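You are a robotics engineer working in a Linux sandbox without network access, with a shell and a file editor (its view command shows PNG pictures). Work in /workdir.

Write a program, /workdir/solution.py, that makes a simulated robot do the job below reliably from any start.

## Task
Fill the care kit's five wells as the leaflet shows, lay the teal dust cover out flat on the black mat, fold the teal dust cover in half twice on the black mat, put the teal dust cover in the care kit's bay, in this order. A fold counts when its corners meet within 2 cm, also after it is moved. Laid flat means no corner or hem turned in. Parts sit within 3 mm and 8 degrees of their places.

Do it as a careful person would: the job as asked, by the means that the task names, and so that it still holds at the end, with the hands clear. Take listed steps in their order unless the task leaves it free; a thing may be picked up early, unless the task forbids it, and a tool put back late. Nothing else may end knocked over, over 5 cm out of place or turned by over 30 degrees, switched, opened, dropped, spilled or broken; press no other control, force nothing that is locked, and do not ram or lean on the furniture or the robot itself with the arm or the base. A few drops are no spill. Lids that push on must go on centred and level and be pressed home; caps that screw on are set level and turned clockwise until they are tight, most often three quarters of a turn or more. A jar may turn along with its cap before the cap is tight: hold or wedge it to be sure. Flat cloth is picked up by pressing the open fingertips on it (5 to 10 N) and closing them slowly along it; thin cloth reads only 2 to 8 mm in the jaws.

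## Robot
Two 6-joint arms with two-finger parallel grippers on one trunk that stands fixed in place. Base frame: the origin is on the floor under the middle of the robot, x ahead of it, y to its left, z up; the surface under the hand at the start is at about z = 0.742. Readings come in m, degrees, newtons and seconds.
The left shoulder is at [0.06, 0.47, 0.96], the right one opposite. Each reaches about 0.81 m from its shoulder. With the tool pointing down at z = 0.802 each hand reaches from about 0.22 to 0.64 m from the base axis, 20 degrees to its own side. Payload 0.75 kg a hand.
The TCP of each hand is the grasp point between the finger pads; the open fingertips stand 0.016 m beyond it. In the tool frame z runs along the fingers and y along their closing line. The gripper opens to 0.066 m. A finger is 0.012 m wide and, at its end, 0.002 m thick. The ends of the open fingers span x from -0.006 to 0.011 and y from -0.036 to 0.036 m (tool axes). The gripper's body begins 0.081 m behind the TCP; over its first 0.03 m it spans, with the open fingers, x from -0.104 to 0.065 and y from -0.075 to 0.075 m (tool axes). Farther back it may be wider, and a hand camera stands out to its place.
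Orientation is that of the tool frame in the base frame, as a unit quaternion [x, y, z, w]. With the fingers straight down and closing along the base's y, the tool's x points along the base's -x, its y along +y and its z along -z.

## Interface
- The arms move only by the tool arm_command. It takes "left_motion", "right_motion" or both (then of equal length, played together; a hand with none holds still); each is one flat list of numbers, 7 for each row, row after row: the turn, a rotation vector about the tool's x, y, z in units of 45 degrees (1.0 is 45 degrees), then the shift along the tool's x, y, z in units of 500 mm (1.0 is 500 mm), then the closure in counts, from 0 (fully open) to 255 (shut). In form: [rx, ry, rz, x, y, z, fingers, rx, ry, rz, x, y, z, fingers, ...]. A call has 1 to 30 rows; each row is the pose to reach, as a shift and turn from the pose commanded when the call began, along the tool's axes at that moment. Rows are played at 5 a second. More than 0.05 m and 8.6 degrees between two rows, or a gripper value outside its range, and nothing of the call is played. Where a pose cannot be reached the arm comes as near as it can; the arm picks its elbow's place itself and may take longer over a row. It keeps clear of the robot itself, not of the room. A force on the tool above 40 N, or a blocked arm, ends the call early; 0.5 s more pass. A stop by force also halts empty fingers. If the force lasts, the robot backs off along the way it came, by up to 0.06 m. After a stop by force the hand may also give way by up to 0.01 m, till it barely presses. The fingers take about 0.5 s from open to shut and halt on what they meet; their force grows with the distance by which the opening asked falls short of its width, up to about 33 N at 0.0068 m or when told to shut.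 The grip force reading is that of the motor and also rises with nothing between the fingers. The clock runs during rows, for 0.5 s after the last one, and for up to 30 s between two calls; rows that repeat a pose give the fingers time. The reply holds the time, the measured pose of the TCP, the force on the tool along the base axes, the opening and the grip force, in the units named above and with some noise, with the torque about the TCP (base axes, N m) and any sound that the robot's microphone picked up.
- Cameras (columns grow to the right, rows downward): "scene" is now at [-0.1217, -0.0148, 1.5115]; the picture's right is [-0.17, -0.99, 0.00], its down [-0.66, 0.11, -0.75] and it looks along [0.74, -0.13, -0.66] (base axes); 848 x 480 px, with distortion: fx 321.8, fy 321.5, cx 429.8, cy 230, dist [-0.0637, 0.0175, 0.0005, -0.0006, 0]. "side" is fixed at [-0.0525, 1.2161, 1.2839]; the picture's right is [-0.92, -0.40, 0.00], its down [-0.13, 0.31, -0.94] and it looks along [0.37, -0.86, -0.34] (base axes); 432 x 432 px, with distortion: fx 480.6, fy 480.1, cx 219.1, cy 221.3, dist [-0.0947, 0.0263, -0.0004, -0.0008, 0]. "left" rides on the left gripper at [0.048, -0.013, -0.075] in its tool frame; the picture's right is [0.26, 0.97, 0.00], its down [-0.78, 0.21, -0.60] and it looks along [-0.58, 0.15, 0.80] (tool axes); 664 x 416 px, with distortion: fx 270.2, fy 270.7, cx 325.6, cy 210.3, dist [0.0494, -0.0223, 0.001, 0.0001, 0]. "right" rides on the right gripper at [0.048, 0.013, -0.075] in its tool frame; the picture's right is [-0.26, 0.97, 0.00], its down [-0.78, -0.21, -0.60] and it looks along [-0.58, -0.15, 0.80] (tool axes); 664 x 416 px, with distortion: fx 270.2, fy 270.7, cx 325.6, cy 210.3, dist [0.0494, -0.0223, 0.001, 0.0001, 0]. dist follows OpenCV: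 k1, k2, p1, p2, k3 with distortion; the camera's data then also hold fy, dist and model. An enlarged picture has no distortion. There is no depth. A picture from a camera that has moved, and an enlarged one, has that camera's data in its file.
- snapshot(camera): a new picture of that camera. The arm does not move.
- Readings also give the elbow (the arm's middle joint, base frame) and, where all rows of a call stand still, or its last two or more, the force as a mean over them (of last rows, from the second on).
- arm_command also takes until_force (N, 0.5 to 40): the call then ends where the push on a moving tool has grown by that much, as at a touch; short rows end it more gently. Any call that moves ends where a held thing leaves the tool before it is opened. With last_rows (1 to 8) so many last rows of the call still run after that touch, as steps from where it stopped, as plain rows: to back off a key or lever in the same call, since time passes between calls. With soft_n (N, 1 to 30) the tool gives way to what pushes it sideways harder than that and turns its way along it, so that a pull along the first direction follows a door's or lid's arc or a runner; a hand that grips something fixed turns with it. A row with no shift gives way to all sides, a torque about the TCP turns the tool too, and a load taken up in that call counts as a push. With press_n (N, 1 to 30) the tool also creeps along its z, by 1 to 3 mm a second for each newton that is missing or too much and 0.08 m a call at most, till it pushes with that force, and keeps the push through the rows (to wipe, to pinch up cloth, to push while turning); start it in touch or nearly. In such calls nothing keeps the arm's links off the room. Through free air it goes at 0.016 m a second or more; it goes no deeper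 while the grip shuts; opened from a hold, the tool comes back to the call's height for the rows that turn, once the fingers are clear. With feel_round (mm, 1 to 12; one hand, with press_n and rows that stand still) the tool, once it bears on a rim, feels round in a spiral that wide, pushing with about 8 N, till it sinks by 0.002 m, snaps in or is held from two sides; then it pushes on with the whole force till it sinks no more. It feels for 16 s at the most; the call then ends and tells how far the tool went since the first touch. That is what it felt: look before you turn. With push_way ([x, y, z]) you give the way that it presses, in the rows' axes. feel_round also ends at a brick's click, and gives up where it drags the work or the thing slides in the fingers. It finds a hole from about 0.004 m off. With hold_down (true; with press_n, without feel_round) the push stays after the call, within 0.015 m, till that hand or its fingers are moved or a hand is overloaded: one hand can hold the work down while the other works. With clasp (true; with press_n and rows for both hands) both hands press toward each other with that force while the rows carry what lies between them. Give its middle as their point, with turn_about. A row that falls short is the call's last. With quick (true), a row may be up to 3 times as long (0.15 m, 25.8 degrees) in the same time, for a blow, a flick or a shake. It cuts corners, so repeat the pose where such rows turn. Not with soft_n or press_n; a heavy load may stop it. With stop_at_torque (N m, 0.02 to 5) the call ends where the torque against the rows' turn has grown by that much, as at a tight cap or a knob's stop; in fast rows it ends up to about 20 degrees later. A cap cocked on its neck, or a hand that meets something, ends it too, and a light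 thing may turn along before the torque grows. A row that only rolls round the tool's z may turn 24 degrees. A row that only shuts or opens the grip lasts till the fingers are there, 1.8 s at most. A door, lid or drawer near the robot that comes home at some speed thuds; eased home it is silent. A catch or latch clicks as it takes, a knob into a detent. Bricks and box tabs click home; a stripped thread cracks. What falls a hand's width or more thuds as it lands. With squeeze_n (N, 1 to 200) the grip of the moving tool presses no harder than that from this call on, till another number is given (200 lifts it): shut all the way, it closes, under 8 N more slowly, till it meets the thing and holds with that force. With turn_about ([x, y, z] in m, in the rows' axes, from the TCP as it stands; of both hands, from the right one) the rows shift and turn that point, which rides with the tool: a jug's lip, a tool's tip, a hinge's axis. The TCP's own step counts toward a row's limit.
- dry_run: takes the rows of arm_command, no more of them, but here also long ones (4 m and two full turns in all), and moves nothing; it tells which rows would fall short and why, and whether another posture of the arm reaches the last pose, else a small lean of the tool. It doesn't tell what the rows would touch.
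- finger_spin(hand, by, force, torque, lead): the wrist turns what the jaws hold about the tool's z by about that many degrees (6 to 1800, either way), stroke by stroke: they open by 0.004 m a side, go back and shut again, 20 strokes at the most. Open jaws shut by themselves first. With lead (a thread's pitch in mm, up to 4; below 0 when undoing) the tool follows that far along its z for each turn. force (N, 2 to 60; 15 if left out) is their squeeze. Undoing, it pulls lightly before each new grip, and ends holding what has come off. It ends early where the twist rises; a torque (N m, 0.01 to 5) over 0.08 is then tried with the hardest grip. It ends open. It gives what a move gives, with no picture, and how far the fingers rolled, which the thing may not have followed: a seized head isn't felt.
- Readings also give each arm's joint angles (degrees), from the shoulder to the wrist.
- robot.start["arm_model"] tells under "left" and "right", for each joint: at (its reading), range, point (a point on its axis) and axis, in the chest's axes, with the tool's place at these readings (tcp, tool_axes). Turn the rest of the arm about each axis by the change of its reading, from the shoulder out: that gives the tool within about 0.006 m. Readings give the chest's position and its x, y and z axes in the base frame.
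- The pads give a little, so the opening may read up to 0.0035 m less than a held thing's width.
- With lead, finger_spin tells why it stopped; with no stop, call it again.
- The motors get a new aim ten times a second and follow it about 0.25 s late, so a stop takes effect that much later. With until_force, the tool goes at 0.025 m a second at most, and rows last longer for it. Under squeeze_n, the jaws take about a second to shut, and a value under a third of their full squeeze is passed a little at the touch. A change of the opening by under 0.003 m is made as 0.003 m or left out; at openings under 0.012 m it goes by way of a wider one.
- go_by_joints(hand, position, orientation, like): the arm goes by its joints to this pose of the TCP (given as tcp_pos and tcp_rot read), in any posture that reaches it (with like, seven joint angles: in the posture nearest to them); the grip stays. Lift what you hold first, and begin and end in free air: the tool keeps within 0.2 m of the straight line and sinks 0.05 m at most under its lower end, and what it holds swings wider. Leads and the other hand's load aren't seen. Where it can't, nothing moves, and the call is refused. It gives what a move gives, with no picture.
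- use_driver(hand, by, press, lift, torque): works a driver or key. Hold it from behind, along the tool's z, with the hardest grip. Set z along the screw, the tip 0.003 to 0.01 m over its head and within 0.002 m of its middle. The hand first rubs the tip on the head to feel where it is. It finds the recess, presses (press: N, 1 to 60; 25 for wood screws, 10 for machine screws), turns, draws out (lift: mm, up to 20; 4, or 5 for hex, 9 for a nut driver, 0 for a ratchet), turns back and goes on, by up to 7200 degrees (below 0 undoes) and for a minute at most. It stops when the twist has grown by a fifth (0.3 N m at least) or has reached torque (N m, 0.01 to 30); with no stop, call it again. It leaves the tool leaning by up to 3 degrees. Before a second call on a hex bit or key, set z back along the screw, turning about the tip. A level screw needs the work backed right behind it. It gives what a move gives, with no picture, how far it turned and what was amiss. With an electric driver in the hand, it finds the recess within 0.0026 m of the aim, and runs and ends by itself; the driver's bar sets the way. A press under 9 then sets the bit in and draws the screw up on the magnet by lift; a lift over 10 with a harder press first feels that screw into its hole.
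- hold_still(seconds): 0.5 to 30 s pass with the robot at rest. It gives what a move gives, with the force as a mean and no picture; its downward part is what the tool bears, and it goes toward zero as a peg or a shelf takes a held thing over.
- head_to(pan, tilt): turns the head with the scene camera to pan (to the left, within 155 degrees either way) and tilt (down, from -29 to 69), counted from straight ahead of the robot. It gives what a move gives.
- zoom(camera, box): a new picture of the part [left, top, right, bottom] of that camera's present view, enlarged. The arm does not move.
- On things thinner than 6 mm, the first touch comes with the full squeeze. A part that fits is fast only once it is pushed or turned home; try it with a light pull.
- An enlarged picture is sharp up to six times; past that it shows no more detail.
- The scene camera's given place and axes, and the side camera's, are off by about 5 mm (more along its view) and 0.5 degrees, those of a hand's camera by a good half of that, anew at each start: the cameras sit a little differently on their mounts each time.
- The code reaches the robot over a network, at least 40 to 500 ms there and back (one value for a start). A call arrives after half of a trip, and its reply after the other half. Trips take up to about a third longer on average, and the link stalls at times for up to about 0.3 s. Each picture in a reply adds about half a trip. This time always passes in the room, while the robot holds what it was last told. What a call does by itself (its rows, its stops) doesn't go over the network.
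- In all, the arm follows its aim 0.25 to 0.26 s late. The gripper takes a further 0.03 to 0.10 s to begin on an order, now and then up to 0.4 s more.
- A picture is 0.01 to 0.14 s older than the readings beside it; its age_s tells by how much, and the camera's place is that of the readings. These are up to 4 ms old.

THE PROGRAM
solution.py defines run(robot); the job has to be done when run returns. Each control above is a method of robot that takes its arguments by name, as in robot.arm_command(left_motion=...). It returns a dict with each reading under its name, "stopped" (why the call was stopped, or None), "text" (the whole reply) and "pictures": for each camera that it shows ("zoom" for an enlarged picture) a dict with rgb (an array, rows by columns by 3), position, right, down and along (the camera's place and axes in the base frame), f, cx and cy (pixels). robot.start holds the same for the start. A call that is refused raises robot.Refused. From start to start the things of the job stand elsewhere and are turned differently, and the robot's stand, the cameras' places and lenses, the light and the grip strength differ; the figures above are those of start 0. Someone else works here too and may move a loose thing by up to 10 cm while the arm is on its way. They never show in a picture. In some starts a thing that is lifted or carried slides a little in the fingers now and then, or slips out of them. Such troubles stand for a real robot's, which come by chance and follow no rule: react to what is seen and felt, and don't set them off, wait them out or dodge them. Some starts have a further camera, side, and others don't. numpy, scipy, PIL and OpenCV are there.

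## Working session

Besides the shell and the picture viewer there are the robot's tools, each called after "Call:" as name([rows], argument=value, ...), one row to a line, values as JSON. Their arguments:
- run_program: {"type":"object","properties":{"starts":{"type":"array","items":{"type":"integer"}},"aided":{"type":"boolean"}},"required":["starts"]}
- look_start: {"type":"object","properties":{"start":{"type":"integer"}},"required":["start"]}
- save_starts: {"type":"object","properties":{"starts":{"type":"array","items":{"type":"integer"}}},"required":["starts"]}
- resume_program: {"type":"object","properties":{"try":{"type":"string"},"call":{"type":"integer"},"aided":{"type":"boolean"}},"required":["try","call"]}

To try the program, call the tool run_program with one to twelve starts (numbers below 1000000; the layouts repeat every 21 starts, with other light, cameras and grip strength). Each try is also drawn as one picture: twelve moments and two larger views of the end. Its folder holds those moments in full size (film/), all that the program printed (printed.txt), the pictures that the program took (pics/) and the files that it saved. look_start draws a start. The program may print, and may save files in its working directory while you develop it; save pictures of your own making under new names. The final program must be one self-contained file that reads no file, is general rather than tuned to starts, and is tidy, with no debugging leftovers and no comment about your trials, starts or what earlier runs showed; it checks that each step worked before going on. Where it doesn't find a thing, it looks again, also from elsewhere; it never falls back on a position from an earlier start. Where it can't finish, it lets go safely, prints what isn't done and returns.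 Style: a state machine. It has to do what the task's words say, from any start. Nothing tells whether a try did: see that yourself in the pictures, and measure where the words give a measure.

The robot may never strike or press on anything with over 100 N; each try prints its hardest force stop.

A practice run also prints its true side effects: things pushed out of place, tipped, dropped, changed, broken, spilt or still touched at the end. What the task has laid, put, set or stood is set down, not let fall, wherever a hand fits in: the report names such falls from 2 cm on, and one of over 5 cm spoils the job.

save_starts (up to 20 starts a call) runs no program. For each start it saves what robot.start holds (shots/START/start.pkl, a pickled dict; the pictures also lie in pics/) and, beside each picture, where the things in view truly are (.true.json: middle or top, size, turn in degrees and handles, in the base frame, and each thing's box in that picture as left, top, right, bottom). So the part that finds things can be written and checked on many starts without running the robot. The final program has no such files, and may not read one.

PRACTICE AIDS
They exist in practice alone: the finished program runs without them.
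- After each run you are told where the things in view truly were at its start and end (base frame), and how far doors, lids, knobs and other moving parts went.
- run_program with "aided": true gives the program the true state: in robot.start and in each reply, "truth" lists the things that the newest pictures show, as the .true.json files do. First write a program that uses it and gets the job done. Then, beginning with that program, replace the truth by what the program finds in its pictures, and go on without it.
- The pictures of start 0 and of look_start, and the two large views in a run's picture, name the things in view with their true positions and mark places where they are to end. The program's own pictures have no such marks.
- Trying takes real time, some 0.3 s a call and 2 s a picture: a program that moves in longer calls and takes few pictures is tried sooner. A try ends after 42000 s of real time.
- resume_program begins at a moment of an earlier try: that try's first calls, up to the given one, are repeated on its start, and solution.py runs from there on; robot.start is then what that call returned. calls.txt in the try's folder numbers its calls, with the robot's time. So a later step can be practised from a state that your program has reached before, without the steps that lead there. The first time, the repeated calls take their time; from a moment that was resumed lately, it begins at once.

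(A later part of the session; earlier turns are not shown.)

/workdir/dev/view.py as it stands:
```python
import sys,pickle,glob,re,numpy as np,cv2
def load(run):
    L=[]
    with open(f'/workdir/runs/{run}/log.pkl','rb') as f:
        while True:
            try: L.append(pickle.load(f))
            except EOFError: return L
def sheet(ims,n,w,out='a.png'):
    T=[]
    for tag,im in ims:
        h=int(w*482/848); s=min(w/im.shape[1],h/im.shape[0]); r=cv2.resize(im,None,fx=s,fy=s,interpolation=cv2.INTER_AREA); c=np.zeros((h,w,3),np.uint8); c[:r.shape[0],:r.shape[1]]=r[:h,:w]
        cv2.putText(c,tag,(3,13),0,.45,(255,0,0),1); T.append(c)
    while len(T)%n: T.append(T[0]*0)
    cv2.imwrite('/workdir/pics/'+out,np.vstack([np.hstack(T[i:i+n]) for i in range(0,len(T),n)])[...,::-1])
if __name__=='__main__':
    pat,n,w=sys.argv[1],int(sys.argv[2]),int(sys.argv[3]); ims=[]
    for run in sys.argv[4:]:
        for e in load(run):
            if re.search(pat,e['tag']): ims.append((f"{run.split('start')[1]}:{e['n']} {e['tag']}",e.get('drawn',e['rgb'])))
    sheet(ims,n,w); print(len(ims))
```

```bash
cd /workdir/runs; for s in 4 3; do echo "=== $s"; grep -vE "PINCH|^SEE|rect|stopped" 119_start$s/out.txt | cut -c1-220 | sed -n '/fold_once/,$p' | head -70; done
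```

```text
=== 4
== END fold_once 86 248.1
== STATE fold_once 86 t 248
F flat z [1, 4, 6, 13] sides [308, 309, 433, 418]
F ridge    ridge-wise [206, 218, -226, -214] cross [-133, 134, -117, 124] z [1, 4, 6, 15] [2.4, 1.9]
F laid     ridge-wise [205, 220, -227, -216] cross [-138, -139, -117, -134] z [3, 3, 8, 1] [2.4, 2.2]
== STATE bare_hem 100 t 284
F strip    out [-16, -15, -33, -18] along [209, 225, -223, -212] z [3, 3, 8, 1] width 156 skew 1 [ 0.481 -0.107]
F bared    out [-16, -15, -33, -18] along [209, 225, -223, -212] bare [9, 14]
== STATE fold_twice 104 t 293
F strip    out [-16, -15, -33, -18] along [210, 225, -223, -212] z [3, 3, 8, 1] width 156 skew 1 [ 0.481 -0.107]
F bared    out [-16, -15, -33, -18] along [210, 225, -223, -212] bare [11, 14]
   hand camera 0.0010000000000000763
    downH off [-2, -1, 1] w 54.5 bank 2.17 tilt -34.00
    downH off [0, -1, 1] w 54.8 bank -2.16 tilt -33.95
   level left -0.33 [3.8102 3.49  ]
    downH off [0, 0, 0] w 55.1 bank -0.23 tilt -34.05
    shutH off [0, -1, 0] w 4.6 bank -0.31 tilt -34.14
F undrawn  out [-7, -6, -12, 2] along [197, 213, -203, -190]
   ends [-0.2153  0.2063]
    downO off [-1, -2, -1] w 48.6 bank 2.26 tilt 0.02
    downO off [0, 0, 0] w 48.6 bank -2.42 tilt -0.02
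   level right 0.11 [1.4917 1.5898]
    downO off [0, -1, -1] w 48.6 bank 0.04 tilt 0.09
    shutO off [0, -2, -1] w 1.9 bank -0.23 tilt 0.08
    liftO off [2, 1, 0] w 1.9 bank 0.44 tilt 0.07
    liftH off [0, 2, 0] w 3.5 bank -0.36 tilt -33.74
F ridge2   ridge-wise [-5, -3, 8, 25] cross [193, 210, -193, -180] z [3, 3, 9, 1] [1.9, 3.5]
F half2    ridge-wise [-1, 2, 12, 28] cross [155, 174, -157, -144] z [3, 4, 8, 1] [1.9, 3.5]
F hanging2 ridge-wise [-7, -8, 12, 23] cross [8, 4, -14, 11] z [52, 22, 45, 57] [1.9, 3.5]
F laid2    ridge-wise [-41, -17, 5, 21] cross [-166, -209, -193, -182] z [13, 1, 8, 1] [1.9, 3.5]
== STATE take_spine 137 t 356
F draped   [[20, -34, 13], [-22, -8, 1], [-6, 13, 8], [7, 29, 1]] GAP 65 plan 64 top 32 
   handover 0 73.36913359231875 40
F spine    w 4.1 tip [0, 2, 14]
F handed   [[20, -34, 12], [-22, -9, 1], [-3, 15, 16], [5, 28, 1]] GAP 65 plan 64 top 38 
== STATE stow 156 t 402
F mat      [[20, -34, 12], [-22, -9, 1], [-4, 15, 16], [5, 28, 1]] GAP 65 plan 64 top 21 
  kit [ 0.3325 -0.4808] -0.04 [0.83 0.97 0.97 0.97 1.   1.   1.  ] true bay [0.515, -0.475, 0.744]
F spine    w 8.4 tip [5, -1, 9]
F laid     [[19, -25, 4], [-12, -16, 34], [-3, 16, 17], [-3, 26, 5]] GAP 56 plan 56 top 42 from bay [18, 105]
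BAY open 0.28 top 0.776 [[0.521, -0.364, 0.776], [0.511, -0.395, 0.746], [0.552, -0.373, 0.759], [0.562, -0.372, 0.747]] sides [0.044 0.048 0.016 0.051] diag [0.036 0.056]
G bay       n172 t430 top 0.776 rel [[-15, 12, 34], [-25, -19, 4], [16, 3, 17], [26, 4, 5]] max 56 plan 56 sides [44 48 16 51] w [20.5, 19.4]
F bay      [[19, -26, 4], [-12, -15, 34], [-3, 16, 17], [-4, 26, 5]] GAP 56 plan 56 top 34 from bay [20, 101]
== END None 173 430.1
F CYCLE (7, 0.064)
== STATE unfold 173 t 430
== STATE trail 181 t 454
== STATE take_tail 184 t 467
tail Tip(point=array([ 0.4722, -0.1014]), inward=array([ 0.7758, -0.631 ]), angle=np.float64(112.09036178649976), clutter=0.35788530111312866) reach 0.3141524544185609
== STATE inspect 188 t 472
hems []
== STATE pick_up 190 t 477
== STATE trail 195 t 494
== STATE take_tail 198 t 505
tail Tip(point=array([ 0.4824, -0.1004]), inward=array([-0.214 , -0.9768]), angle=np.float64(89.37757313574404), clutter=0.0454208180308342) reach 0.3121168547801012
== STATE inspect 202 t 512
hems []
== STATE pick_up 204 t 516
== STATE trail 209 t 533
== STATE take_tail 212 t 545
tail Tip(point=array([ 0.3087, -0.0195]), inward=array([ 0.8986, -0.4388]), angle=np.float64(80.17090766652606), clutter=0.3422599732875824) reach 0.42944776178379496
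== STATE lay_out 218 t 562
   stretch 0.414 0.4132 [  8.6 -11.2   5.8] [10.4  8.1  6.1]
   stretch 0.434 0.4345 [  8.9 -10.9   5.7] [9.2 7.4 6.7]
   stretch 0.454 0.4533 [ 10.5 -11.7   5.4] [9.5 8.5 6. ]
   stretch 0.474 0.4721 [  9.4 -12.3   6.2] [10.6  8.4  5.3]
   stretch 0.485 0.4825 [  9.3 -11.9   4.6] [9.9 8.3 7.6]
HUNG open 0.14 top 1.034 [[0.202, 0.216, 1.018], [0.225, 0.022, 0.834], [0.203, -0.271, 1.021], [0.221, -0.142, 0.812]] sides [0.268 0.348 0.246 0.413] diag [0.487 0.166] [0.0016, 0.0022]
LAID [([-1.0, 17.0, 7.0], 1.6), ([1.0, -13.0, 10.0], 2.2)]
== STATE inspect 229 t 585
=== 3
== END fold_once 67 183.4
== STATE fold_once 67 t 183
F flat z [1, 7, 4, 7] sides [311, 311, 435, 421]
F ridge    ridge-wise [217, 221, -219, -214] cross [-133, 136, -135, 134] z [1, 2, 2, 8] [2.3, 2.3]
F laid     ridge-wise [217, 222, -218, -215] cross [-140, -138, -142, -140] z [3, 3, 5, 1] [2.3, 2.3]
== STATE bare_hem 81 t 218
F strip    out [-10, -12, -9, -11] along [217, 221, -218, -216] z [3, 3, 5, 1] width 157 skew 0 [ 0.486 -0.101]
F bared    out [-10, -12, -9, -11] along [217, 221, -218, -216] bare [0, 0]
    downH off [-2, 2, -3] w 29.7 bank 0.20 tilt -19.47
    downO off [-1, -2, -2] w 29.9 bank -0.26 tilt 0.12
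F bared    out [-12, -12, -14, -11] along [214, 221, -215, -216] bare [7, 5]
F bared    out [-13, -12, -16, -11] along [214, 221, -215, -216] bare [8, 7]
== STATE fold_twice 93 t 241
F strip    out [-11, -12, -15, -10] along [214, 222, -215, -216] z [4, 3, 8, 1] width 157 skew 0 [ 0.486 -0.101]
F bared    out [-11, -12, -15, -10] along [214, 222, -215, -216] bare [7, 7]
   hand camera 0.001999999999999999
    downH off [0, 0, 0] w 56.6 bank 2.09 tilt -34.02
    downH off [-1, 1, 1] w 55.9 bank -2.39 tilt -33.79
   level left 0.19 [3.1921 3.378 ]
    downH off [-2, 0, -1] w 56.4 bank -0.03 tilt -33.83
    shutH off [-1, 1, -1] w 4.6 bank 0.33 tilt -33.82
F undrawn  out [-1, 1, -1, 5] along [201, 206, -201, -196]
   ends [-0.2093  0.2073]
    downO off [-2, -1, -1] w 50.4 bank 2.23 tilt 0.21
    downO off [-1, -1, -1] w 49.9 bank -2.41 tilt 0.18
   level right -0.26 [1.5185 1.2889]
    downO off [-1, -2, -2] w 49.7 bank -0.26 tilt 0.05
    shutO off [-2, -1, -1] w 2.1 bank -0.56 tilt 0.16
    liftO off [-2, -1, -4] w 1.8 bank -0.64 tilt 0.32
    liftH off [0, 0, -4] w 4.4 bank 0.55 tilt -33.77
F ridge2   ridge-wise [3, 8, 5, 12] cross [195, 201, -197, -196] z [4, 2, 9, 1] [1.8, 4.4]
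F half2    ridge-wise [3, 7, 5, 13] cross [161, 167, -161, -158] z [4, 2, 8, 1] [1.8, 4.4]
F hanging2 ridge-wise [-5, 4, 0, 0] cross [17, 3, -12, 1] z [42, 35, 38, 36] [1.8, 4.1]
F laid2    ridge-wise [-1, 6, 6, 7] cross [-192, -198, -199, -197] z [1, 2, 9, 4] [2.1, 4.4]
== STATE take_spine 128 t 301
F draped   [[5, -6, 1], [-1, 1, 2], [-3, 2, 9], [-1, 2, 4]] GAP 13 plan 10 top 28 
   handover 0 74.42131192653022 40
F spine    w 3.0 tip [0, 1, 12]
F handed   [[4, -6, 1], [-3, 0, 2], [2, 4, 9], [-3, 2, 4]] GAP 13 plan 11 top 35 
== STATE stow 150 t 339
F mat      [[4, -6, 1], [-3, 0, 2], [2, 4, 10], [-3, 2, 4]] GAP 13 plan 11 top 22 
  kit [ 0.3289 -0.4763] 0.05 [0.93 1.   1.   0.87 1.   1.   0.93] true bay [0.515, -0.475, 0.744]
F spine    w 8.0 tip [5, -1, 11]
F laid     [[-4, -8, 11], [-4, -5, 22], [12, 18, 13], [-4, -4, 25]] GAP 31 plan 31 top 36 from bay [34, 112]
BAY open 0.26 top 0.769 [[0.548, -0.363, 0.764], [0.544, -0.363, 0.753], [0.571, -0.378, 0.755], [0.549, -0.363, 0.767]] sides [0.012 0.031 0.029 0.003] diag [0.029 0.015]
G bay       n166 t361 top 0.769 rel [[-5, 4, 22], [-9, 4, 11], [18, -11, 13], [-4, 4, 25]] max 31 plan 31 sides [12 31 29  3] w [19.6, 19.6]
F bay      [[-4, -9, 11], [-4, -5, 22], [11, 18, 13], [-4, -4, 25]] GAP 31 plan 31 top 27 from bay [36, 110]
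== END None 167 360.8
F CYCLE (7, 0.064)
== STATE unfold 167 t 361
== STATE trail 176 t 378
== STATE take_tail 179 t 389
tail Tip(point=array([ 0.4645, -0.0836]), inward=array([-0.3267, -0.9451]), angle=np.float64(101.49420823766351), clutter=0.04422686994075775) reach 0.3205248648659721
== STATE lay_out 188 t 407
   stretch 0.31 0.3068 [  8.5 -13.4   6.9] [ 9.4 11.9  6.7]
   stretch 0.33 0.3228 [  4.  -12.1  -0.5] [ 9.2 14.4  4.9]
HUNG open 0.19 top 1.040 [[0.206, 0.136, 0.994], [0.203, 0.134, 1.027], [0.187, -0.147, 1.009], [0.176, -0.17, 0.947]] sides [0.033 0.282 0.067 0.311] diag [0.284 0.316] [0.0046, 0.0032]
LAID [([-0.0, 19.0, 14.0], 4.8), ([-16.0, -54.0, 12.0], 3.5)]
== STATE inspect 196 t 424
hems [np.float64(1.18), np.float64(1.59), np.float64(1.98), np.float64(2.01), np.float64(2.21), np.float64(2.48), np.float64(2.61), np.float64(2.72), np.float64(3.2)]
== STATE lay_out 205 t 451
   stretch 0.392 0.3918 [  8.3 -13.    5.4] [10.5  8.   6.8]
   stretch 0.412 0.41 [  7.9 -13.1   5.6] [10.1  7.7  5.7]
   stretch 0.422 0.4186 [ 3.6 -9.  -1.2] [9.8 9.6 6.4]
HUNG open 0.13 top 1.040 [[0.21, 0.132, 0.881], [0.208, 0.131, 0.93], [0.212, -0.282, 0.898], [0.227, -0.294, 0.916]] sides [0.049 0.414 0.026 0.428] diag [0.414 0.426] [0.003, 0.0007]
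LAID [([-68.0, 1.0, -10.0], 2.8), ([-89.0, 15.0, -9.0], 0.7)]
== STATE inspect 214 t 469
hems [np.float64(0.63), np.float64(1.31), np.float64(2.65), np.float64(3.16)]
== STATE lay_out 221 t 494
   stretch 0.413 0.4147 [  9.5 -11.4   6.4] [9.6 7.1 6.2]
```

```bash
cd /workdir/dev; python3 view.py 'undrawn' 4 500 119_start{0,1,3,4,5,8,10,11,12,13}
```

```text
13
```

View /workdir/pics/a.png

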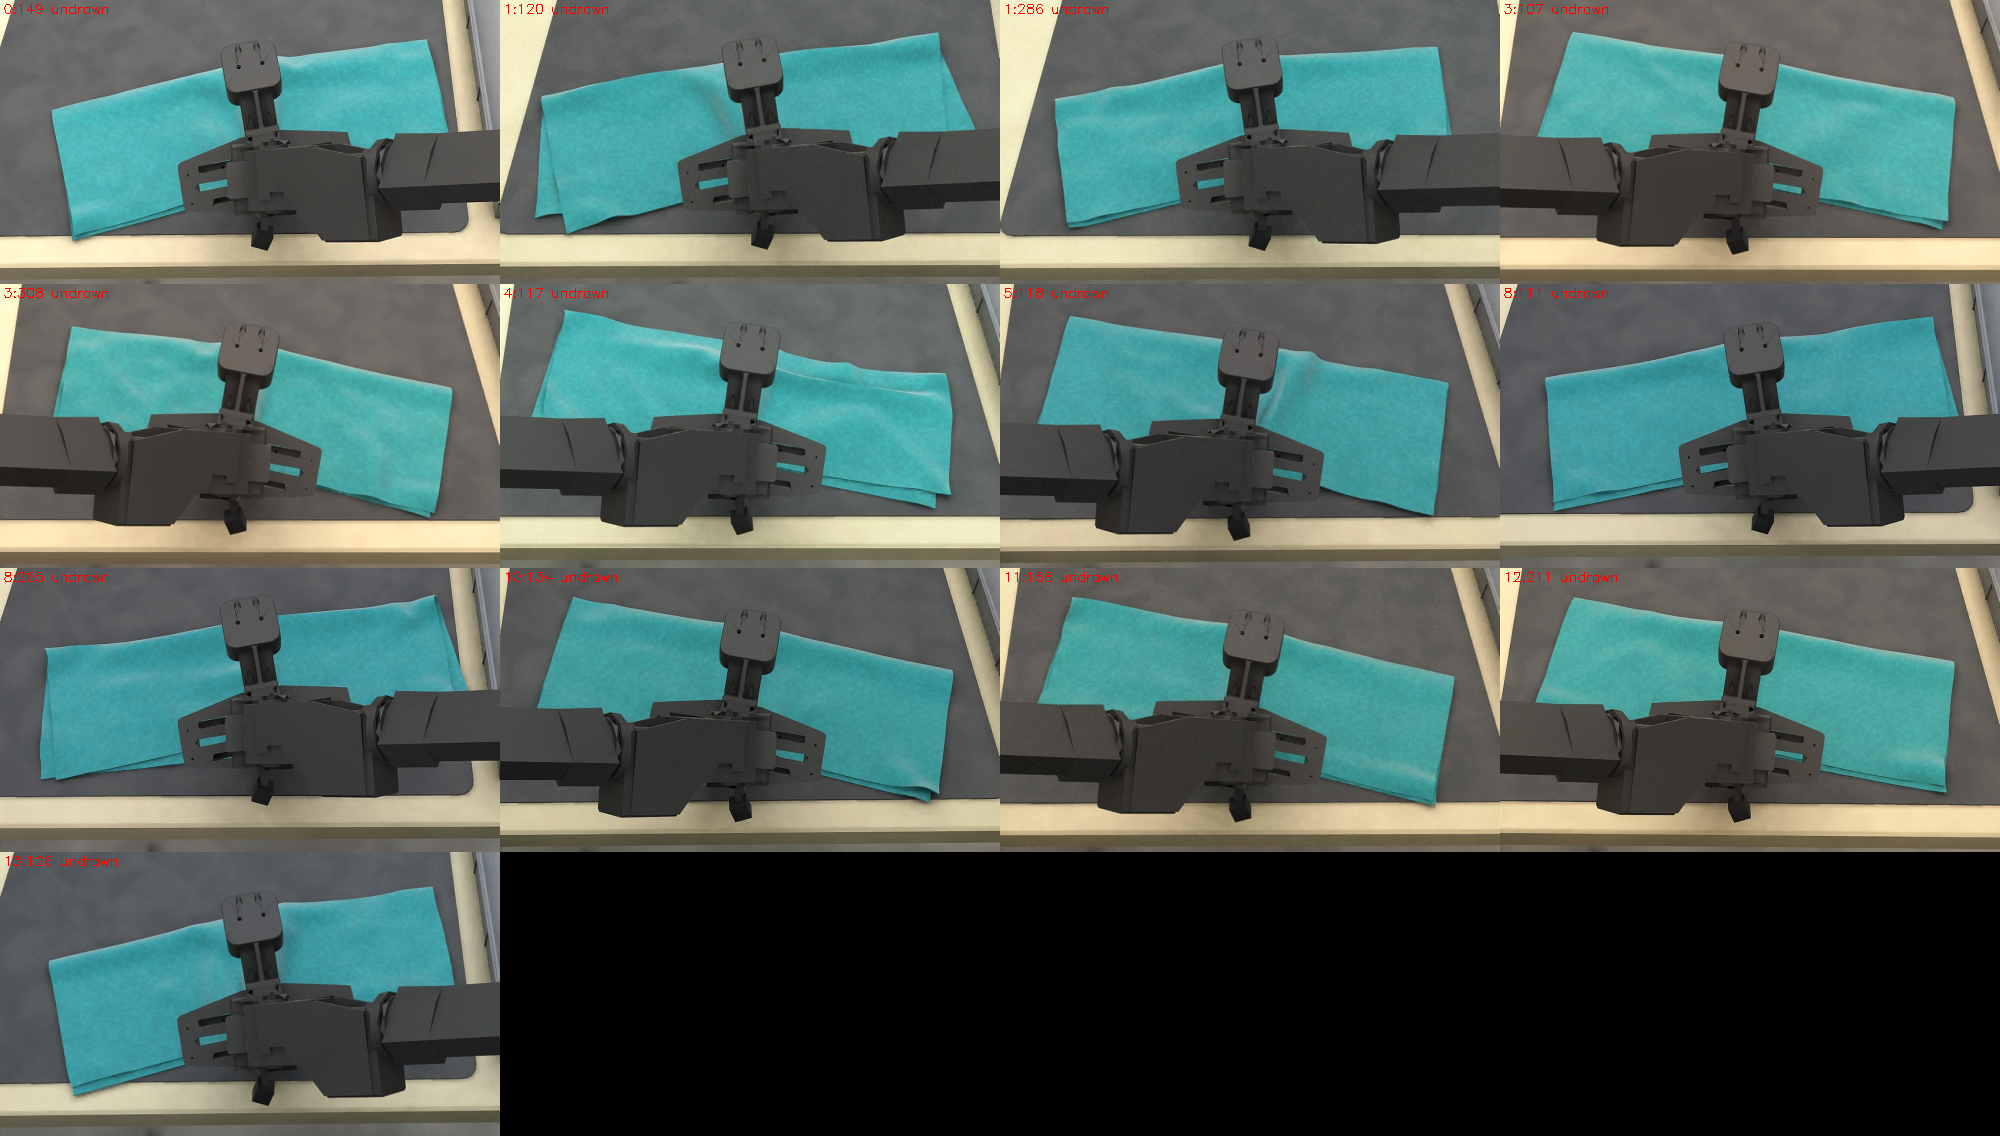

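```bash
cd /workdir/runs; for s in 0 1 3 4 5 8 10 11 12 13; do echo "=== $s"; grep -E "^F (CYCLE|undrawn|ridge2|hanging2|draped|flat)|ends \[|STATE fold_twice" -A0 119_start$s/out.txt | grep -v '^--' | grep -v STATE | cut -c1-140; done
```

```text
=== 0
F CYCLE (7, 0.064)
F flat z [4, 1, 1, 15] sides [310, 307, 435, 424]
F undrawn  out [15, 18, 11, 12] along [185, 188, -185, -187]
   ends [-0.2055  0.2013]
F ridge2   ridge-wise [27, 31, 16, 20] cross [179, 185, -174, -181] z [6, 1, 4, 3] [2.1, 6.3]
F hanging2 ridge-wise [13, 26, -25, -17] cross [3, -4, -29, -4] z [60, 55, 64, 54] [2.1, 4.4]
F draped   [[-3, -27, 6], [-4, -33, 1], [7, 31, 1], [-1, 29, 1]] GAP 65 plan 65 top 34 
F CYCLE (11, 0.064)
=== 1
F CYCLE (7, 0.064)
F flat z [2, 4, 2, 1] sides [310, 316, 437, 423]
F undrawn  out [10, -14, 26, -9] along [191, 219, -179, -217]
   ends [-0.214   0.2133]
F ridge2   ridge-wise [8, -12, 34, 1] cross [189, 219, -172, -210] z [2, 1, 1, 1] [2.2, 1.4]
F hanging2 ridge-wise [-24, -130, 19, -160] cross [10, 29, 6, -42] z [30, -20, 51, 1] [2.2, 1.4]
F draped   [[7, -62, 2], [-33, 7, 1], [31, -101, 1], [-5, 156, 1]] GAP 260 plan 260 top 34 
F CYCLE (11, 0.064)
F flat z [2, 1, 1, 6] sides [307, 310, 436, 430]
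F undrawn  out [7, 9, 15, 17] along [187, 186, -182, -188]
   ends [-0.2028  0.2035]
F ridge2   ridge-wise [16, 23, 20, 24] cross [176, 177, -178, -184] z [7, 5, 3, 1] [2.2, 3.4]
F hanging2 ridge-wise [6, 20, 22, 31] cross [26, 9, -6, 9] z [53, 54, 61, 54] [1.9, 3.4]
F draped   [[-4, 13, 12], [-1, 1, 9], [7, -6, 1], [-1, -8, 2]] GAP 25 plan 22 top 36 
=== 3
F CYCLE (11, 0.056)
F flat z [1, 7, 4, 7] sides [311, 311, 435, 421]
F undrawn  out [-1, 1, -1, 5] along [201, 206, -201, -196]
   ends [-0.2093  0.2073]
F ridge2   ridge-wise [3, 8, 5, 12] cross [195, 201, -197, -196] z [4, 2, 9, 1] [1.8, 4.4]
F hanging2 ridge-wise [-5, 4, 0, 0] cross [17, 3, -12, 1] z [42, 35, 38, 36] [1.8, 4.1]
F draped   [[5, -6, 1], [-1, 1, 2], [-3, 2, 9], [-1, 2, 4]] GAP 13 plan 10 top 28 
F CYCLE (7, 0.064)
F flat z [1, 11, 1, 14] sides [308, 308, 435, 421]
F undrawn  out [16, 18, 5, 10] along [180, 188, -190, -187]
   ends [-0.204   0.2033]
F ridge2   ridge-wise [17, 25, 12, 19] cross [175, 183, -181, -178] z [3, 1, 1, 1] [2.8, 3.0]
F hanging2 ridge-wise [19, 25, -15, 8] cross [5, -11, -14, -3] z [62, 54, 54, 55] [2.8, 2.8]
F draped   [[8, 2, 1], [-2, 11, 2], [-2, -9, 5], [-4, -3, 3]] GAP 20 plan 20 top 39 
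=== 4
F CYCLE (11, 0.056)
F flat z [1, 4, 6, 13] sides [308, 309, 433, 418]
F undrawn  out [-7, -6, -12, 2] along [197, 213, -203, -190]
   ends [-0.2153  0.2063]
F ridge2   ridge-wise [-5, -3, 8, 25] cross [193, 210, -193, -180] z [3, 3, 9, 1] [1.9, 3.5]
F hanging2 ridge-wise [-7, -8, 12, 23] cross [8, 4, -14, 11] z [52, 22, 45, 57] [1.9, 3.5]
F draped   [[20, -34, 13], [-22, -8, 1], [-6, 13, 8], [7, 29, 1]] GAP 65 plan 64 top 32 
F CYCLE (7, 0.064)
=== 5
F CYCLE (7, 0.064)
F flat z [1, 1, 2, 3] sides [309, 307, 437, 423]
F undrawn  out [1, 1, 12, 7] along [201, 202, -189, -189]
   ends [-0.209   0.2015]
F ridge2   ridge-wise [-6, -7, 31, 29] cross [195, 203, -175, -176] z [4, 4, 5, 1] [2.4, 3.2]
F hanging2 ridge-wise [3, -17, 19, 17] cross [11, 7, -4, 6] z [49, 24, 54, 56] [2.4, 3.2]
F draped   [[3, -6, 1], [-21, -23, 1], [8, 16, 4], [10, 13, 1]] GAP 48 plan 48 top 40 
F CYCLE (11, 0.064)
F flat z [5, 11, 1, 4] sides [307, 280, 433, 418]
F CYCLE (11, 0.056)
=== 8
F CYCLE (11, 0.056)
F flat z [1, 1, 1, 3] sides [310, 310, 437, 431]
F undrawn  out [-6, 1, 10, 3] along [203, 203, -188, -200]
   ends [-0.2098  0.2068]
F ridge2   ridge-wise [1, 12, 13, 11] cross [195, 197, -180, -198] z [3, 1, 2, 1] [1.9, 6.2]
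F hanging2 ridge-wise [-9, 7, 12, 9] cross [9, 5, -1, 4] z [38, 35, 52, 35] [1.9, 6.2]
F draped   [[-4, 13, 6], [-5, -2, 4], [14, -10, 1], [-4, 0, 3]] GAP 29 plan 29 top 27 
F CYCLE (7, 0.064)
F flat z [1, 1, 1, 4] sides [309, 310, 433, 408]
F undrawn  out [-15, -19, -8, 1] along [202, 216, -193, -214]
   ends [-0.2125  0.2148]
F ridge2   ridge-wise [7, 5, -9, 7] cross [193, 214, -184, -209] z [3, 1, 6, 6] [2.2, 1.9]
F hanging2 ridge-wise [-63, -133, -26, -68] cross [-13, 31, -20, -71] z [51, -2, 43, 1] [2.2, 1.9]
F draped   [[19, -45, 6], [-23, 69, 1], [24, -34, 4], [-20, 10, 4]] GAP 122 plan 122 top 33 
=== 10
F CYCLE (11, 0.064)
F flat z [11, 7, 6, 7] sides [308, 314, 432, 416]
F undrawn  out [0, 0, 7, 13] along [201, 201, -191, -185]
   ends [-0.2083  0.2043]
F ridge2   ridge-wise [3, 4, 18, 26] cross [196, 199, -186, -182] z [10, 1, 10, 1] [2.0, 2.7]
F hanging2 ridge-wise [8, -7, 0, 19] cross [26, -7, -14, -2] z [51, 42, 46, 54] [2.0, 2.0]
F draped   [[5, 1, 1], [-7, -10, 6], [-5, -5, 12], [6, 14, 1]] GAP 27 plan 27 top 33 
F CYCLE (11, 0.056)
=== 11
F CYCLE (7, 0.064)
F flat z [2, 13, 3, 2] sides [304, 312, 437, 426]
F undrawn  out [4, 1, 9, 12] along [200, 206, -187, -190]
   ends [-0.211   0.2048]
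F ridge2   ridge-wise [-2, -4, 21, 26] cross [193, 206, -177, -181] z [5, 1, 6, 5] [2.0, 2.9]
F hanging2 ridge-wise [-11, -42, 0, 4] cross [11, -17, -5, 1] z [45, 21, 56, 52] [2.0, 2.5]
F draped   [[6, -1, 1], [-23, -29, 9], [10, 13, 7], [8, 17, 5]] GAP 55 plan 55 top 32 
F CYCLE (11, 0.064)
=== 12
F CYCLE (11, 0.056)
F flat z [1, 15, 4, 6] sides [302, 308, 438, 423]
F undrawn  out [-6, -7, -3, 3] along [206, 206, -196, -199]
   ends [-0.2093  0.205 ]
F ridge2   ridge-wise [-7, -5, 8, 16] cross [188, 199, -191, -195] z [8, 1, 7, 5] [2.3, 4.2]
F hanging2 ridge-wise [-68, -17, -3, 6] cross [14, 1, -5, 5] z [64, 36, 41, 38] [2.3, 3.9]
F draped   [[14, -38, 3], [-4, -7, 1], [-3, 19, 6], [-6, 26, 4]] GAP 67 plan 67 top 32 
=== 13
F CYCLE (11, 0.064)
F flat z [1, 7, 6, 17] sides [314, 310, 437, 418]
F undrawn  out [13, 21, 9, 11] along [183, 183, -192, -193]
   ends [-0.2048  0.2043]
F ridge2   ridge-wise [22, 30, 21, 23] cross [182, 183, -183, -184] z [4, 3, 7, 1] [2.1, 3.6]
F hanging2 ridge-wise [-11, 25, 20, 17] cross [15, 5, -7, 6] z [37, 53, 52, 51] [2.1, 3.6]
F draped   [[-16, 28, 4], [5, -12, 8], [8, -10, 1], [3, -6, 5]] GAP 45 plan 45 top 39 
F CYCLE (11, 0.056)
```

```bash
cd /workdir/dev; python3 view.py 'half2|hanging2|^mat' 6 330 119_start{0,3,5,8,10,11,12,13}; cd ../runs; grep -h "^F laid  " 119_start*/out.txt | grep ridge | cut -c1-120
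```

```text
30
F laid     ridge-wise [220, 219, -216, -216] cross [-141, -140, -142, -143] z [5, 1, 1, -1] [1.9, 2.1]
F laid     ridge-wise [217, 219, -218, -217] cross [-138, -139, -141, -140] z [7, 1, 3, 1] [2.4, 1.9]
F laid     ridge-wise [223, 220, -211, -215] cross [-118, -129, -141, -141] z [10, 5, 5, 4] [2.4, 2.2]
F laid     ridge-wise [219, 215, -216, -217] cross [-140, -137, -139, -139] z [10, 1, 11, 1] [2.0, 2.0]
F laid     ridge-wise [222, 220, -214, -217] cross [-139, -138, -140, -140] z [7, 1, 6, 5] [2.1, 2.7]
F laid     ridge-wise [222, 219, -213, -217] cross [-140, -139, -139, -139] z [5, 1, 7, 6] [2.2, 2.3]
F laid     ridge-wise [216, 221, -218, -215] cross [-143, -141, -141, -143] z [4, 3, 7, -1] [2.1, 2.3]
F laid     ridge-wise [217, 222, -218, -215] cross [-140, -138, -142, -140] z [3, 3, 5, 1] [2.3, 2.3]
F laid     ridge-wise [217, 221, -215, -215] cross [-141, -139, -141, -140] z [2, 1, 3, 1] [2.1, 2.3]
F laid     ridge-wise [205, 220, -227, -216] cross [-138, -139, -117, -134] z [3, 3, 8, 1] [2.4, 2.2]
F laid     ridge-wise [219, 218, -216, -214] cross [-140, -137, -142, -137] z [8, 6, 4, 1] [2.1, 2.4]
F laid     ridge-wise [221, 223, -211, -212] cross [-119, -135, -127, -157] z [9, 1, 3, 6] [2.1, 2.4]
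F laid     ridge-wise [220, 218, -214, -191] cross [-142, -143, -141, -136] z [3, 2, 18, 16] [2.2, 2.5]
F laid     ridge-wise [218, 220, -217, -217] cross [-140, -140, -142, -142] z [3, 1, 2, -1] [1.9, 2.2]
F laid     ridge-wise [218, 217, -216, -215] cross [-122, -136, -123, -155] z [4, 2, 2, 4] [2.2, 2.2]
```

View /workdir/pics/a.png

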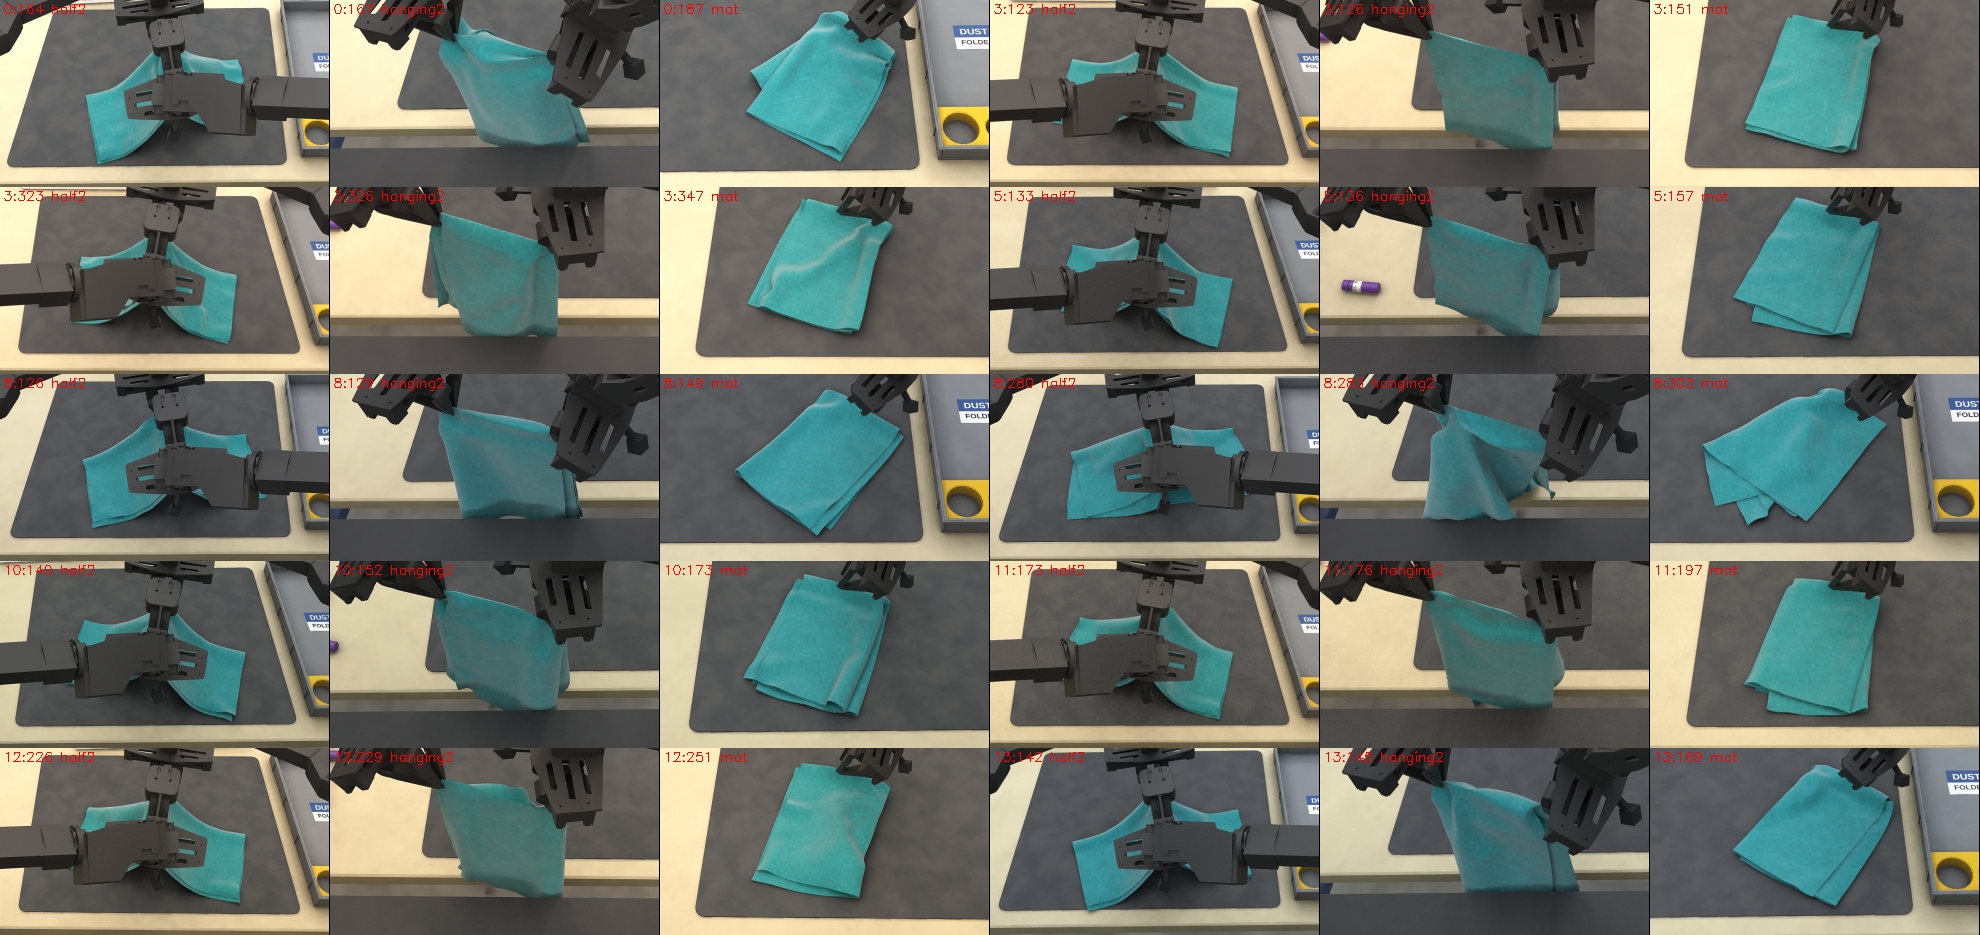

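```bash
cd /workdir/runs; for s in 0 1 2 3 4 5 7 8 10 11 12 13; do echo "== $s: $(grep -E '^== STATE|missed|TROUBLE|Trouble|^flat\?|^HUNG' 119_start$s/out.txt | sed -E 's/^== STATE ([a-z_]+) [0-9]+ t ([0-9]+)/\1/; s/a pinch missed.*/MISS/; s/^flat\? ([0-9.]+).*/F?\1/; s/^HUNG.*//; s/inspect/|/; s/pick_up/P/; s/take_tail/T/; s/lay_out/L/; s/trail/t/;s/fold_once/F1/;s/fold_twice/F2/;s/bare_hem//;s/take_spine//' | cut -c1-70 | tr '\n' ' ' | tr -s ' ')"; done; grep -h "stopped" 119_start{0,4,8}/out.txt | grep -iE "force|N" | cut -c1-200 | head
```

```text
== 0: | P t T L | MISS | L | L | F?1.028 smooth | F?1.028 F1 F2 stow unfold t T L | L | L | P t T 
== 1: | P t T L | L | F?1.026 smooth | F?1.028 F1 F2 stow TROUBLE the fingers do not get hold of the whole packet leave_cloth unfold t T L | L | F?1.03 smooth | F?1.026 F1 F2 stow 
== 2: | P t T L | MISS | L | L | F?0.99 L | F?1.03 L | F?1.037 P t T L | P t T L | L | P t T L | P t 
== 3: | P t T L | L | F?1.015 smooth | F?1.013 F1 F2 stow unfold t T L | L | L | L | F?1.028 smooth | F?1.027 F1 F2 stow 
== 4: | P t T L | L | L | F?1.021 smooth | F?1.024 F1 F2 stow unfold t T | P t T | P t T L | P t T L 
== 5: | P t T L | L | F?1.013 smooth | F?1.02 F1 F2 stow unfold t T | P t T | P t T L | L | F?0.996 smooth | F?0.994 F1 F2 TROUBLE the hems of the first fold do not lie as they should leave_cloth unfold 
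== 7: | P t T L | MISS | L | P t T L | L | L | F?1.019 MISS | L | F?0.998 L | F?1.037 smooth | F?1.025 F1 F2 leave_cloth unfold t T 
== 8: | P t T L | L | F?1.032 smooth | F?1.03 F1 F2 stow TROUBLE the fingers do not get hold of the whole packet leave_cloth unfold t T L | L | F?1.001 smooth | F?0.998 F1 F2 stow TROUBLE the fingers do not get hold of the whole packet 
== 10: | P t T L | L | MISS | F?1.017 smooth | F?1.02 F1 F2 stow unfold t T L | P t recover | P t T L | L 
== 11: | P t T L | L | F?1.012 L | F?1.014 L | F?1.041 smooth | F?1.039 F1 F2 stow TROUBLE the fingers do not get hold of the whole packet leave_cloth unfold t T L | L | L | 
== 12: | P MISS | P t T L | L recover t T L | L | L | L | L | F?1.019 smooth | F?1.02 F1 F2 stow TROUBLE the fingers do not get hold of the whole packet 
== 13: | P t T L | L | F?1.003 L | F?1.028 smooth | F?1.032 F1 F2 stow unfold t T | P t T L | P t T L | L | F?0.991 L 
   [stopped] 18 stopped in row 14 (left hand): the held thing left the tool; the commanded pose is now the measured one
   [stopped] 54 stopped in row 14 (left hand): the force on the tool passed its limit at 47 N (the readings are from after the stop); the commanded pose is now the measured one
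   [stopped] 258 stopped in row 15 (left hand): the held thing left the tool; the commanded pose is now the measured one
   [stopped] 10 stopped in row 8 (left hand): the force on the tool passed its limit at 49 N (the readings are from after the stop); the commanded pose is now the measured one
   [stopped] 71 stopped in row 2 (left hand): the held thing left the tool; the commanded pose is now the measured one
   [stopped] 241 stopped in row 3 (right hand): the force on the tool passed its limit at 40 N (the readings are from after the stop); the commanded pose is now the measured one
```

```bash
cd /workdir/dev; python3 view.py 'inspect' 8 248 119_start{2,7,12,11}; cat p6_cloth.py
```

```text
40

# ---------------------------------------------------------------- seeing the cloth

CLOTH = np.array([0.30, 0.44])  # along x and y, once it is laid out
STRIP, PACKET = CLOTH / [2, 1], CLOTH / 2
HEM_SPAN, DIAGONAL_SPAN = 0.422, 0.485  # between two pinches, when the cloth is taut
CLOTH_Z = MAT_Z + 0.0012

Tip = collections.namedtuple("Tip", "point inward angle clutter")


def teal(camera):
    """Mask of the cloth's colour."""
    red, green, blue = cv2.split(cv2.GaussianBlur(camera.rgb.astype(np.float32), (0, 0), 0.8))
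    cyan = np.minimum(green, blue)
    return (cyan - red > 0.24 * cyan + 4) & (abs(green - blue) < 0.55 * (np.maximum(green, blue) - red))


def dark_lines(camera, mask):
    """The thin shadows that hems and folds throw on the cloth below them, from 0 to 1."""
    value = cv2.GaussianBlur(np.log(camera.rgb[..., 1:].astype(np.float32).mean(2) + 3), (0, 0), 1.0)
    xx, yy, xy = (cv2.Sobel(value, -1, dx, dy, ksize=3) / 4 for dx, dy in ((2, 0), (0, 2), (1, 1)))
    ridge = (xx + yy) / 2 + np.hypot((xx - yy) / 2, xy)
    within = cv2.erode(mask.astype(np.uint8), np.ones((5, 5), np.uint8)) > 0
    grain = max(float(np.median(ridge[within])), 0.002) if within.any() else 1.0
    return cv2.dilate(np.clip(ridge / (3 * grain) - 1, 0, 1) * within, np.ones((3, 3), np.uint8))


class Outline:
    """The cloth's silhouette and the lines within it, laid onto the mat's plane."""

    def __init__(self, camera, contour, z):
        self.cut_off = bool(((contour < 2) | (contour > camera.size - 3)).any())
        points = camera.ground(ndimage.gaussian_filter1d(contour, 1.0, axis=0, mode="wrap"), z)[:, :2]
        if cv2.contourArea(points.astype(np.float32), True) < 0:
            points = points[::-1]
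        closed = np.vstack([points, points[:1]])
        run = np.r_[0, np.cumsum(length(np.diff(closed, axis=0)))]
        marks = np.arange(0, run[-1], 0.001)
        self.points = np.c_[np.interp(marks, run, closed[:, 0]), np.interp(marks, run, closed[:, 1])]
        self.area = cv2.contourArea(points.astype(np.float32))
        self.grid = Grid(points.min(0) - 0.06, points.max(0) + 0.06, 0.001)
        self.mask = self.grid.fill(points)
        self.centre = self.grid.xy[self.mask].mean(0)
        self.depth = self.grid.cell * (ndimage.distance_transform_edt(self.mask) - ndimage.distance_transform_edt(~self.mask))
        seen = cv2.fillPoly(np.zeros(camera.rgb.shape[:2], np.uint8), [contour.astype(np.int32)], 1)
        self.lines = self.grid.view(camera, z, dark_lines(camera, seen))
        self.tips = self.find_tips()

    def inside(self, xy):
        """How far inside the silhouette these points lie; below zero outside."""
        return self.grid.read(self.depth, xy, -0.06, 1)

    def find_tips(self):
        """The places where the silhouette comes to a point."""
        def opening_angle(reach):
            ahead, behind = (np.roll(self.points, k, 0) - self.points for k in (-reach, reach))
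            angle = np.arctan2((normal_of(ahead) * behind).sum(1), (ahead * behind).sum(1)) % (2 * np.pi)
            return np.degrees(angle), unit(unit(ahead) + unit(behind))

        wide, inward = opening_angle(25)
        angle = 0.6 * wide + 0.4 * opening_angle(8)[0]
        tips = []
        for i in np.flatnonzero((angle == ndimage.minimum_filter1d(angle, 51, mode="wrap")) & (angle < 150)):
            near = self.mask & (length(self.grid.xy - self.points[i]) < 0.035)
            tips.append(Tip(self.points[i], inward[i], angle[i], float(self.lines[near].mean()) if near.any() else 1.0))
        return tips

    def hem_between(self, start, end):
        """The likeliest hem from one point to another: the share of it that shows, and its length."""
        along, offsets = np.linspace(start, end, int(length(end - start) / 0.004)), np.arange(-0.06, 0.0601, 0.002)
        step = length(along[1] - along[0])
        places = along[:, None] + offsets[:, None] * normal_of(unit(end - start))
        shows = np.maximum(self.grid.read(self.lines, places, 0.0, 1), abs(self.inside(places)) < 0.003)
        moves = np.arange(-2, 3)
        detour = 2 * (np.hypot(1, moves * 0.002 / step) - 1)
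        cost, origins = abs(offsets) * 1000, []
        for row in shows[1:]:
            options = np.array([np.roll(np.r_[cost, [1e3] * 2], move)[:-2] for move in moves]) + detour[:, None]
            origins.append(moves[options.argmin(0)])
            cost = options.min(0) + 1 - row
        path = [int(np.argmin(cost + abs(offsets) * 1000))]
        for origin in reversed(origins):
            path.append(path[-1] - origin[path[-1]])
        path = np.array(path[::-1])
        rise = np.diff(ndimage.gaussian_filter1d(offsets[path], 2, mode="nearest"))
        return float(shows[np.arange(len(path)), path].mean()), float(np.hypot(step, rise).sum())

    def long_hems(self):
        """Pairs of tips that look like the ends of a long hem, as (doubt, left tip, right tip), best first."""
        found = []
        for one, two in itertools.combinations([tip for tip in self.tips if tip.angle < 135], 2):
            if CLOTH[1] - 0.09 < length(one.point - two.point) < CLOTH[1] + 0.025:
                share, span = self.hem_between(one.point, two.point)
                ends = sum(2 * tip.clutter + max(0.0, tip.angle - 100) / 100 for tip in (one, two))
                far_side = (one.point[0] + two.point[0]) / 2 > self.centre[0] + 0.02
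                doubt = 4 * (1 - share) + 20 * max(0.0, abs(span - CLOTH[1] + 0.005) - 0.01) + ends + 0.3 * far_side
                found.append((doubt, *sorted((one, two), key=lambda tip: -tip.point[1])))
        return sorted(found, key=lambda hem: hem[0])

    def box(self):
        """Corners of the tightest rectangle: near left, far left, far right, near right."""
        corners = cv2.boxPoints(cv2.minAreaRect(self.points.astype(np.float32))).astype(float)
        return corners[[np.argmax(corners @ way(direction)) for direction in (135, 45, -45, -135)]]

    def rectangle(self):
        """Middle of the tightest rectangle, the direction of its long sides, and its width and length."""
        middle, sides, turn = cv2.minAreaRect(self.points.astype(np.float32))
        return np.array(middle), way(turn if sides[0] > sides[1] else turn + 90), np.sort(sides)

    def edge(self, point, direction):
        """Where the silhouette ends along the direction, near this point."""
        steps = np.arange(-0.05, 0.05, 0.0005)
        within = steps[self.inside(point + steps[:, None] * direction) > 0]
        if not len(within):
            raise Trouble("the dust cover does not lie as it should")
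        return point + direction * within.max()

    def corners(self):
        """The silhouette's outermost points toward the corners of its box."""
        box = self.box()
        outward = unit(box - np.roll(box, 1, 0)) + unit(box - np.roll(box, -1, 0))
        return self.points[np.argmax(self.points @ outward.T, 0)]

    def hem_corners(self):
        """The corners as the hems near them point to them; a curled tip does not mislead here."""
        box = self.box()
        ways = np.stack([unit(box - np.roll(box, turn, 0)) for turn in (1, -1)], 1)
        return np.array([sum(out * (self.edge(corner - 0.055 * other, out) @ out) for out, other in (pair, pair[::-1]))
                         for corner, pair in zip(self.corners(), ways)])

    def outer_corner(self, near, along, out):
        """Where the outermost of the stacked hems meet, near this point; along and out are their outward ways."""
        end = self.edge(near - 0.04 * out, along) @ along
        flank = self.points[(abs(self.points @ along - end + 0.012) < 0.02) & (abs((self.points - near) @ out) < 0.06)]
        if not len(flank):
            raise Trouble("the dust cover does not lie as it should")
        return along * end + out * (flank @ out).max()

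    def tip_at(self, point):
        near = self.grid.xy[self.mask & (length(self.grid.xy - point) < 0.035)]
        return Tip(point, unit(near.mean(0) - point), 360 * len(near) * self.grid.cell ** 2 / (math.pi * 0.035 ** 2), 0.0)

    def bite(self, spot, jaw_way, widest):
        """Middle and opening of jaws that close through the spot: astride the cloth, or else across its nearer edge."""
        steps, direction = np.arange(-0.06, 0.0601, 0.001), way(jaw_way)
        lines = spot + steps[:, None, None] * direction + np.array([[-0.006], [0.0], [0.006]]) * normal_of(direction)
        free = (self.inside(lines) < 0).all(1)
        low, high = max(steps[free & (steps < 0)], default=-0.06), min(steps[free & (steps > 0)], default=0.06)
        if high - low < 0.052:
            return spot + direction * (low + high) / 2, min(high - low + 0.018, 0.064)
        edge, sign = (low, 1) if -low < high else (high, -1)
        return spot + direction * (edge + sign * (widest / 2 - 0.007)), widest


def find_cloth(camera, z=CLOTH_Z):
    mask = cv2.morphologyEx(teal(camera).astype(np.uint8), cv2.MORPH_OPEN, np.ones((2, 2), np.uint8))
    mask = cv2.morphologyEx(mask, cv2.MORPH_CLOSE, np.ones((3, 3), np.uint8))
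    contours = [c[:, 0].astype(float) for c in cv2.findContours(mask, cv2.RETR_EXTERNAL, cv2.CHAIN_APPROX_NONE)[0]
                if len(c) > 20]
    contours = [c for c in contours if (camera.ray(c)[:, 2] < -0.2).all() and camera.ground(c, z)[:, 0].min() < 0.8]
    if not contours:
        return None
    outline = Outline(camera, max(contours, key=lambda c: cv2.contourArea(c.astype(np.float32))), z)
    return outline if outline.area > 0.003 else None


def hem_band(camera, near, out):
    """Where the lowest hem runs near this point, and how much of it the hem above leaves bare."""
    steps = np.arange(-0.04, 0.03, 0.00025)
    places = near + steps[:, None, None] * out + np.linspace(-0.016, 0.016, 17)[:, None] * normal_of(out)
    pixels = camera.pixel(at(places, MAT_Z + 0.002))
    covered = steps[sample(teal(camera).astype(np.float32), pixels, 0.0).mean(1) > 0.5]
    if len(covered) < 20:
        raise Trouble("the dust cover does not lie as it should")
    shade = np.log(sample(camera.rgb[..., 1], pixels, 0.0) + 3).mean(1)
    dips = ndimage.gaussian_filter1d(shade, 3, order=2) * (abs(covered.max() - 0.016 - steps) < 0.0125)
    return near + covered.max() * out, covered.max() - steps[dips.argmax()] if dips.max() > 0.0012 else 0.0
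```

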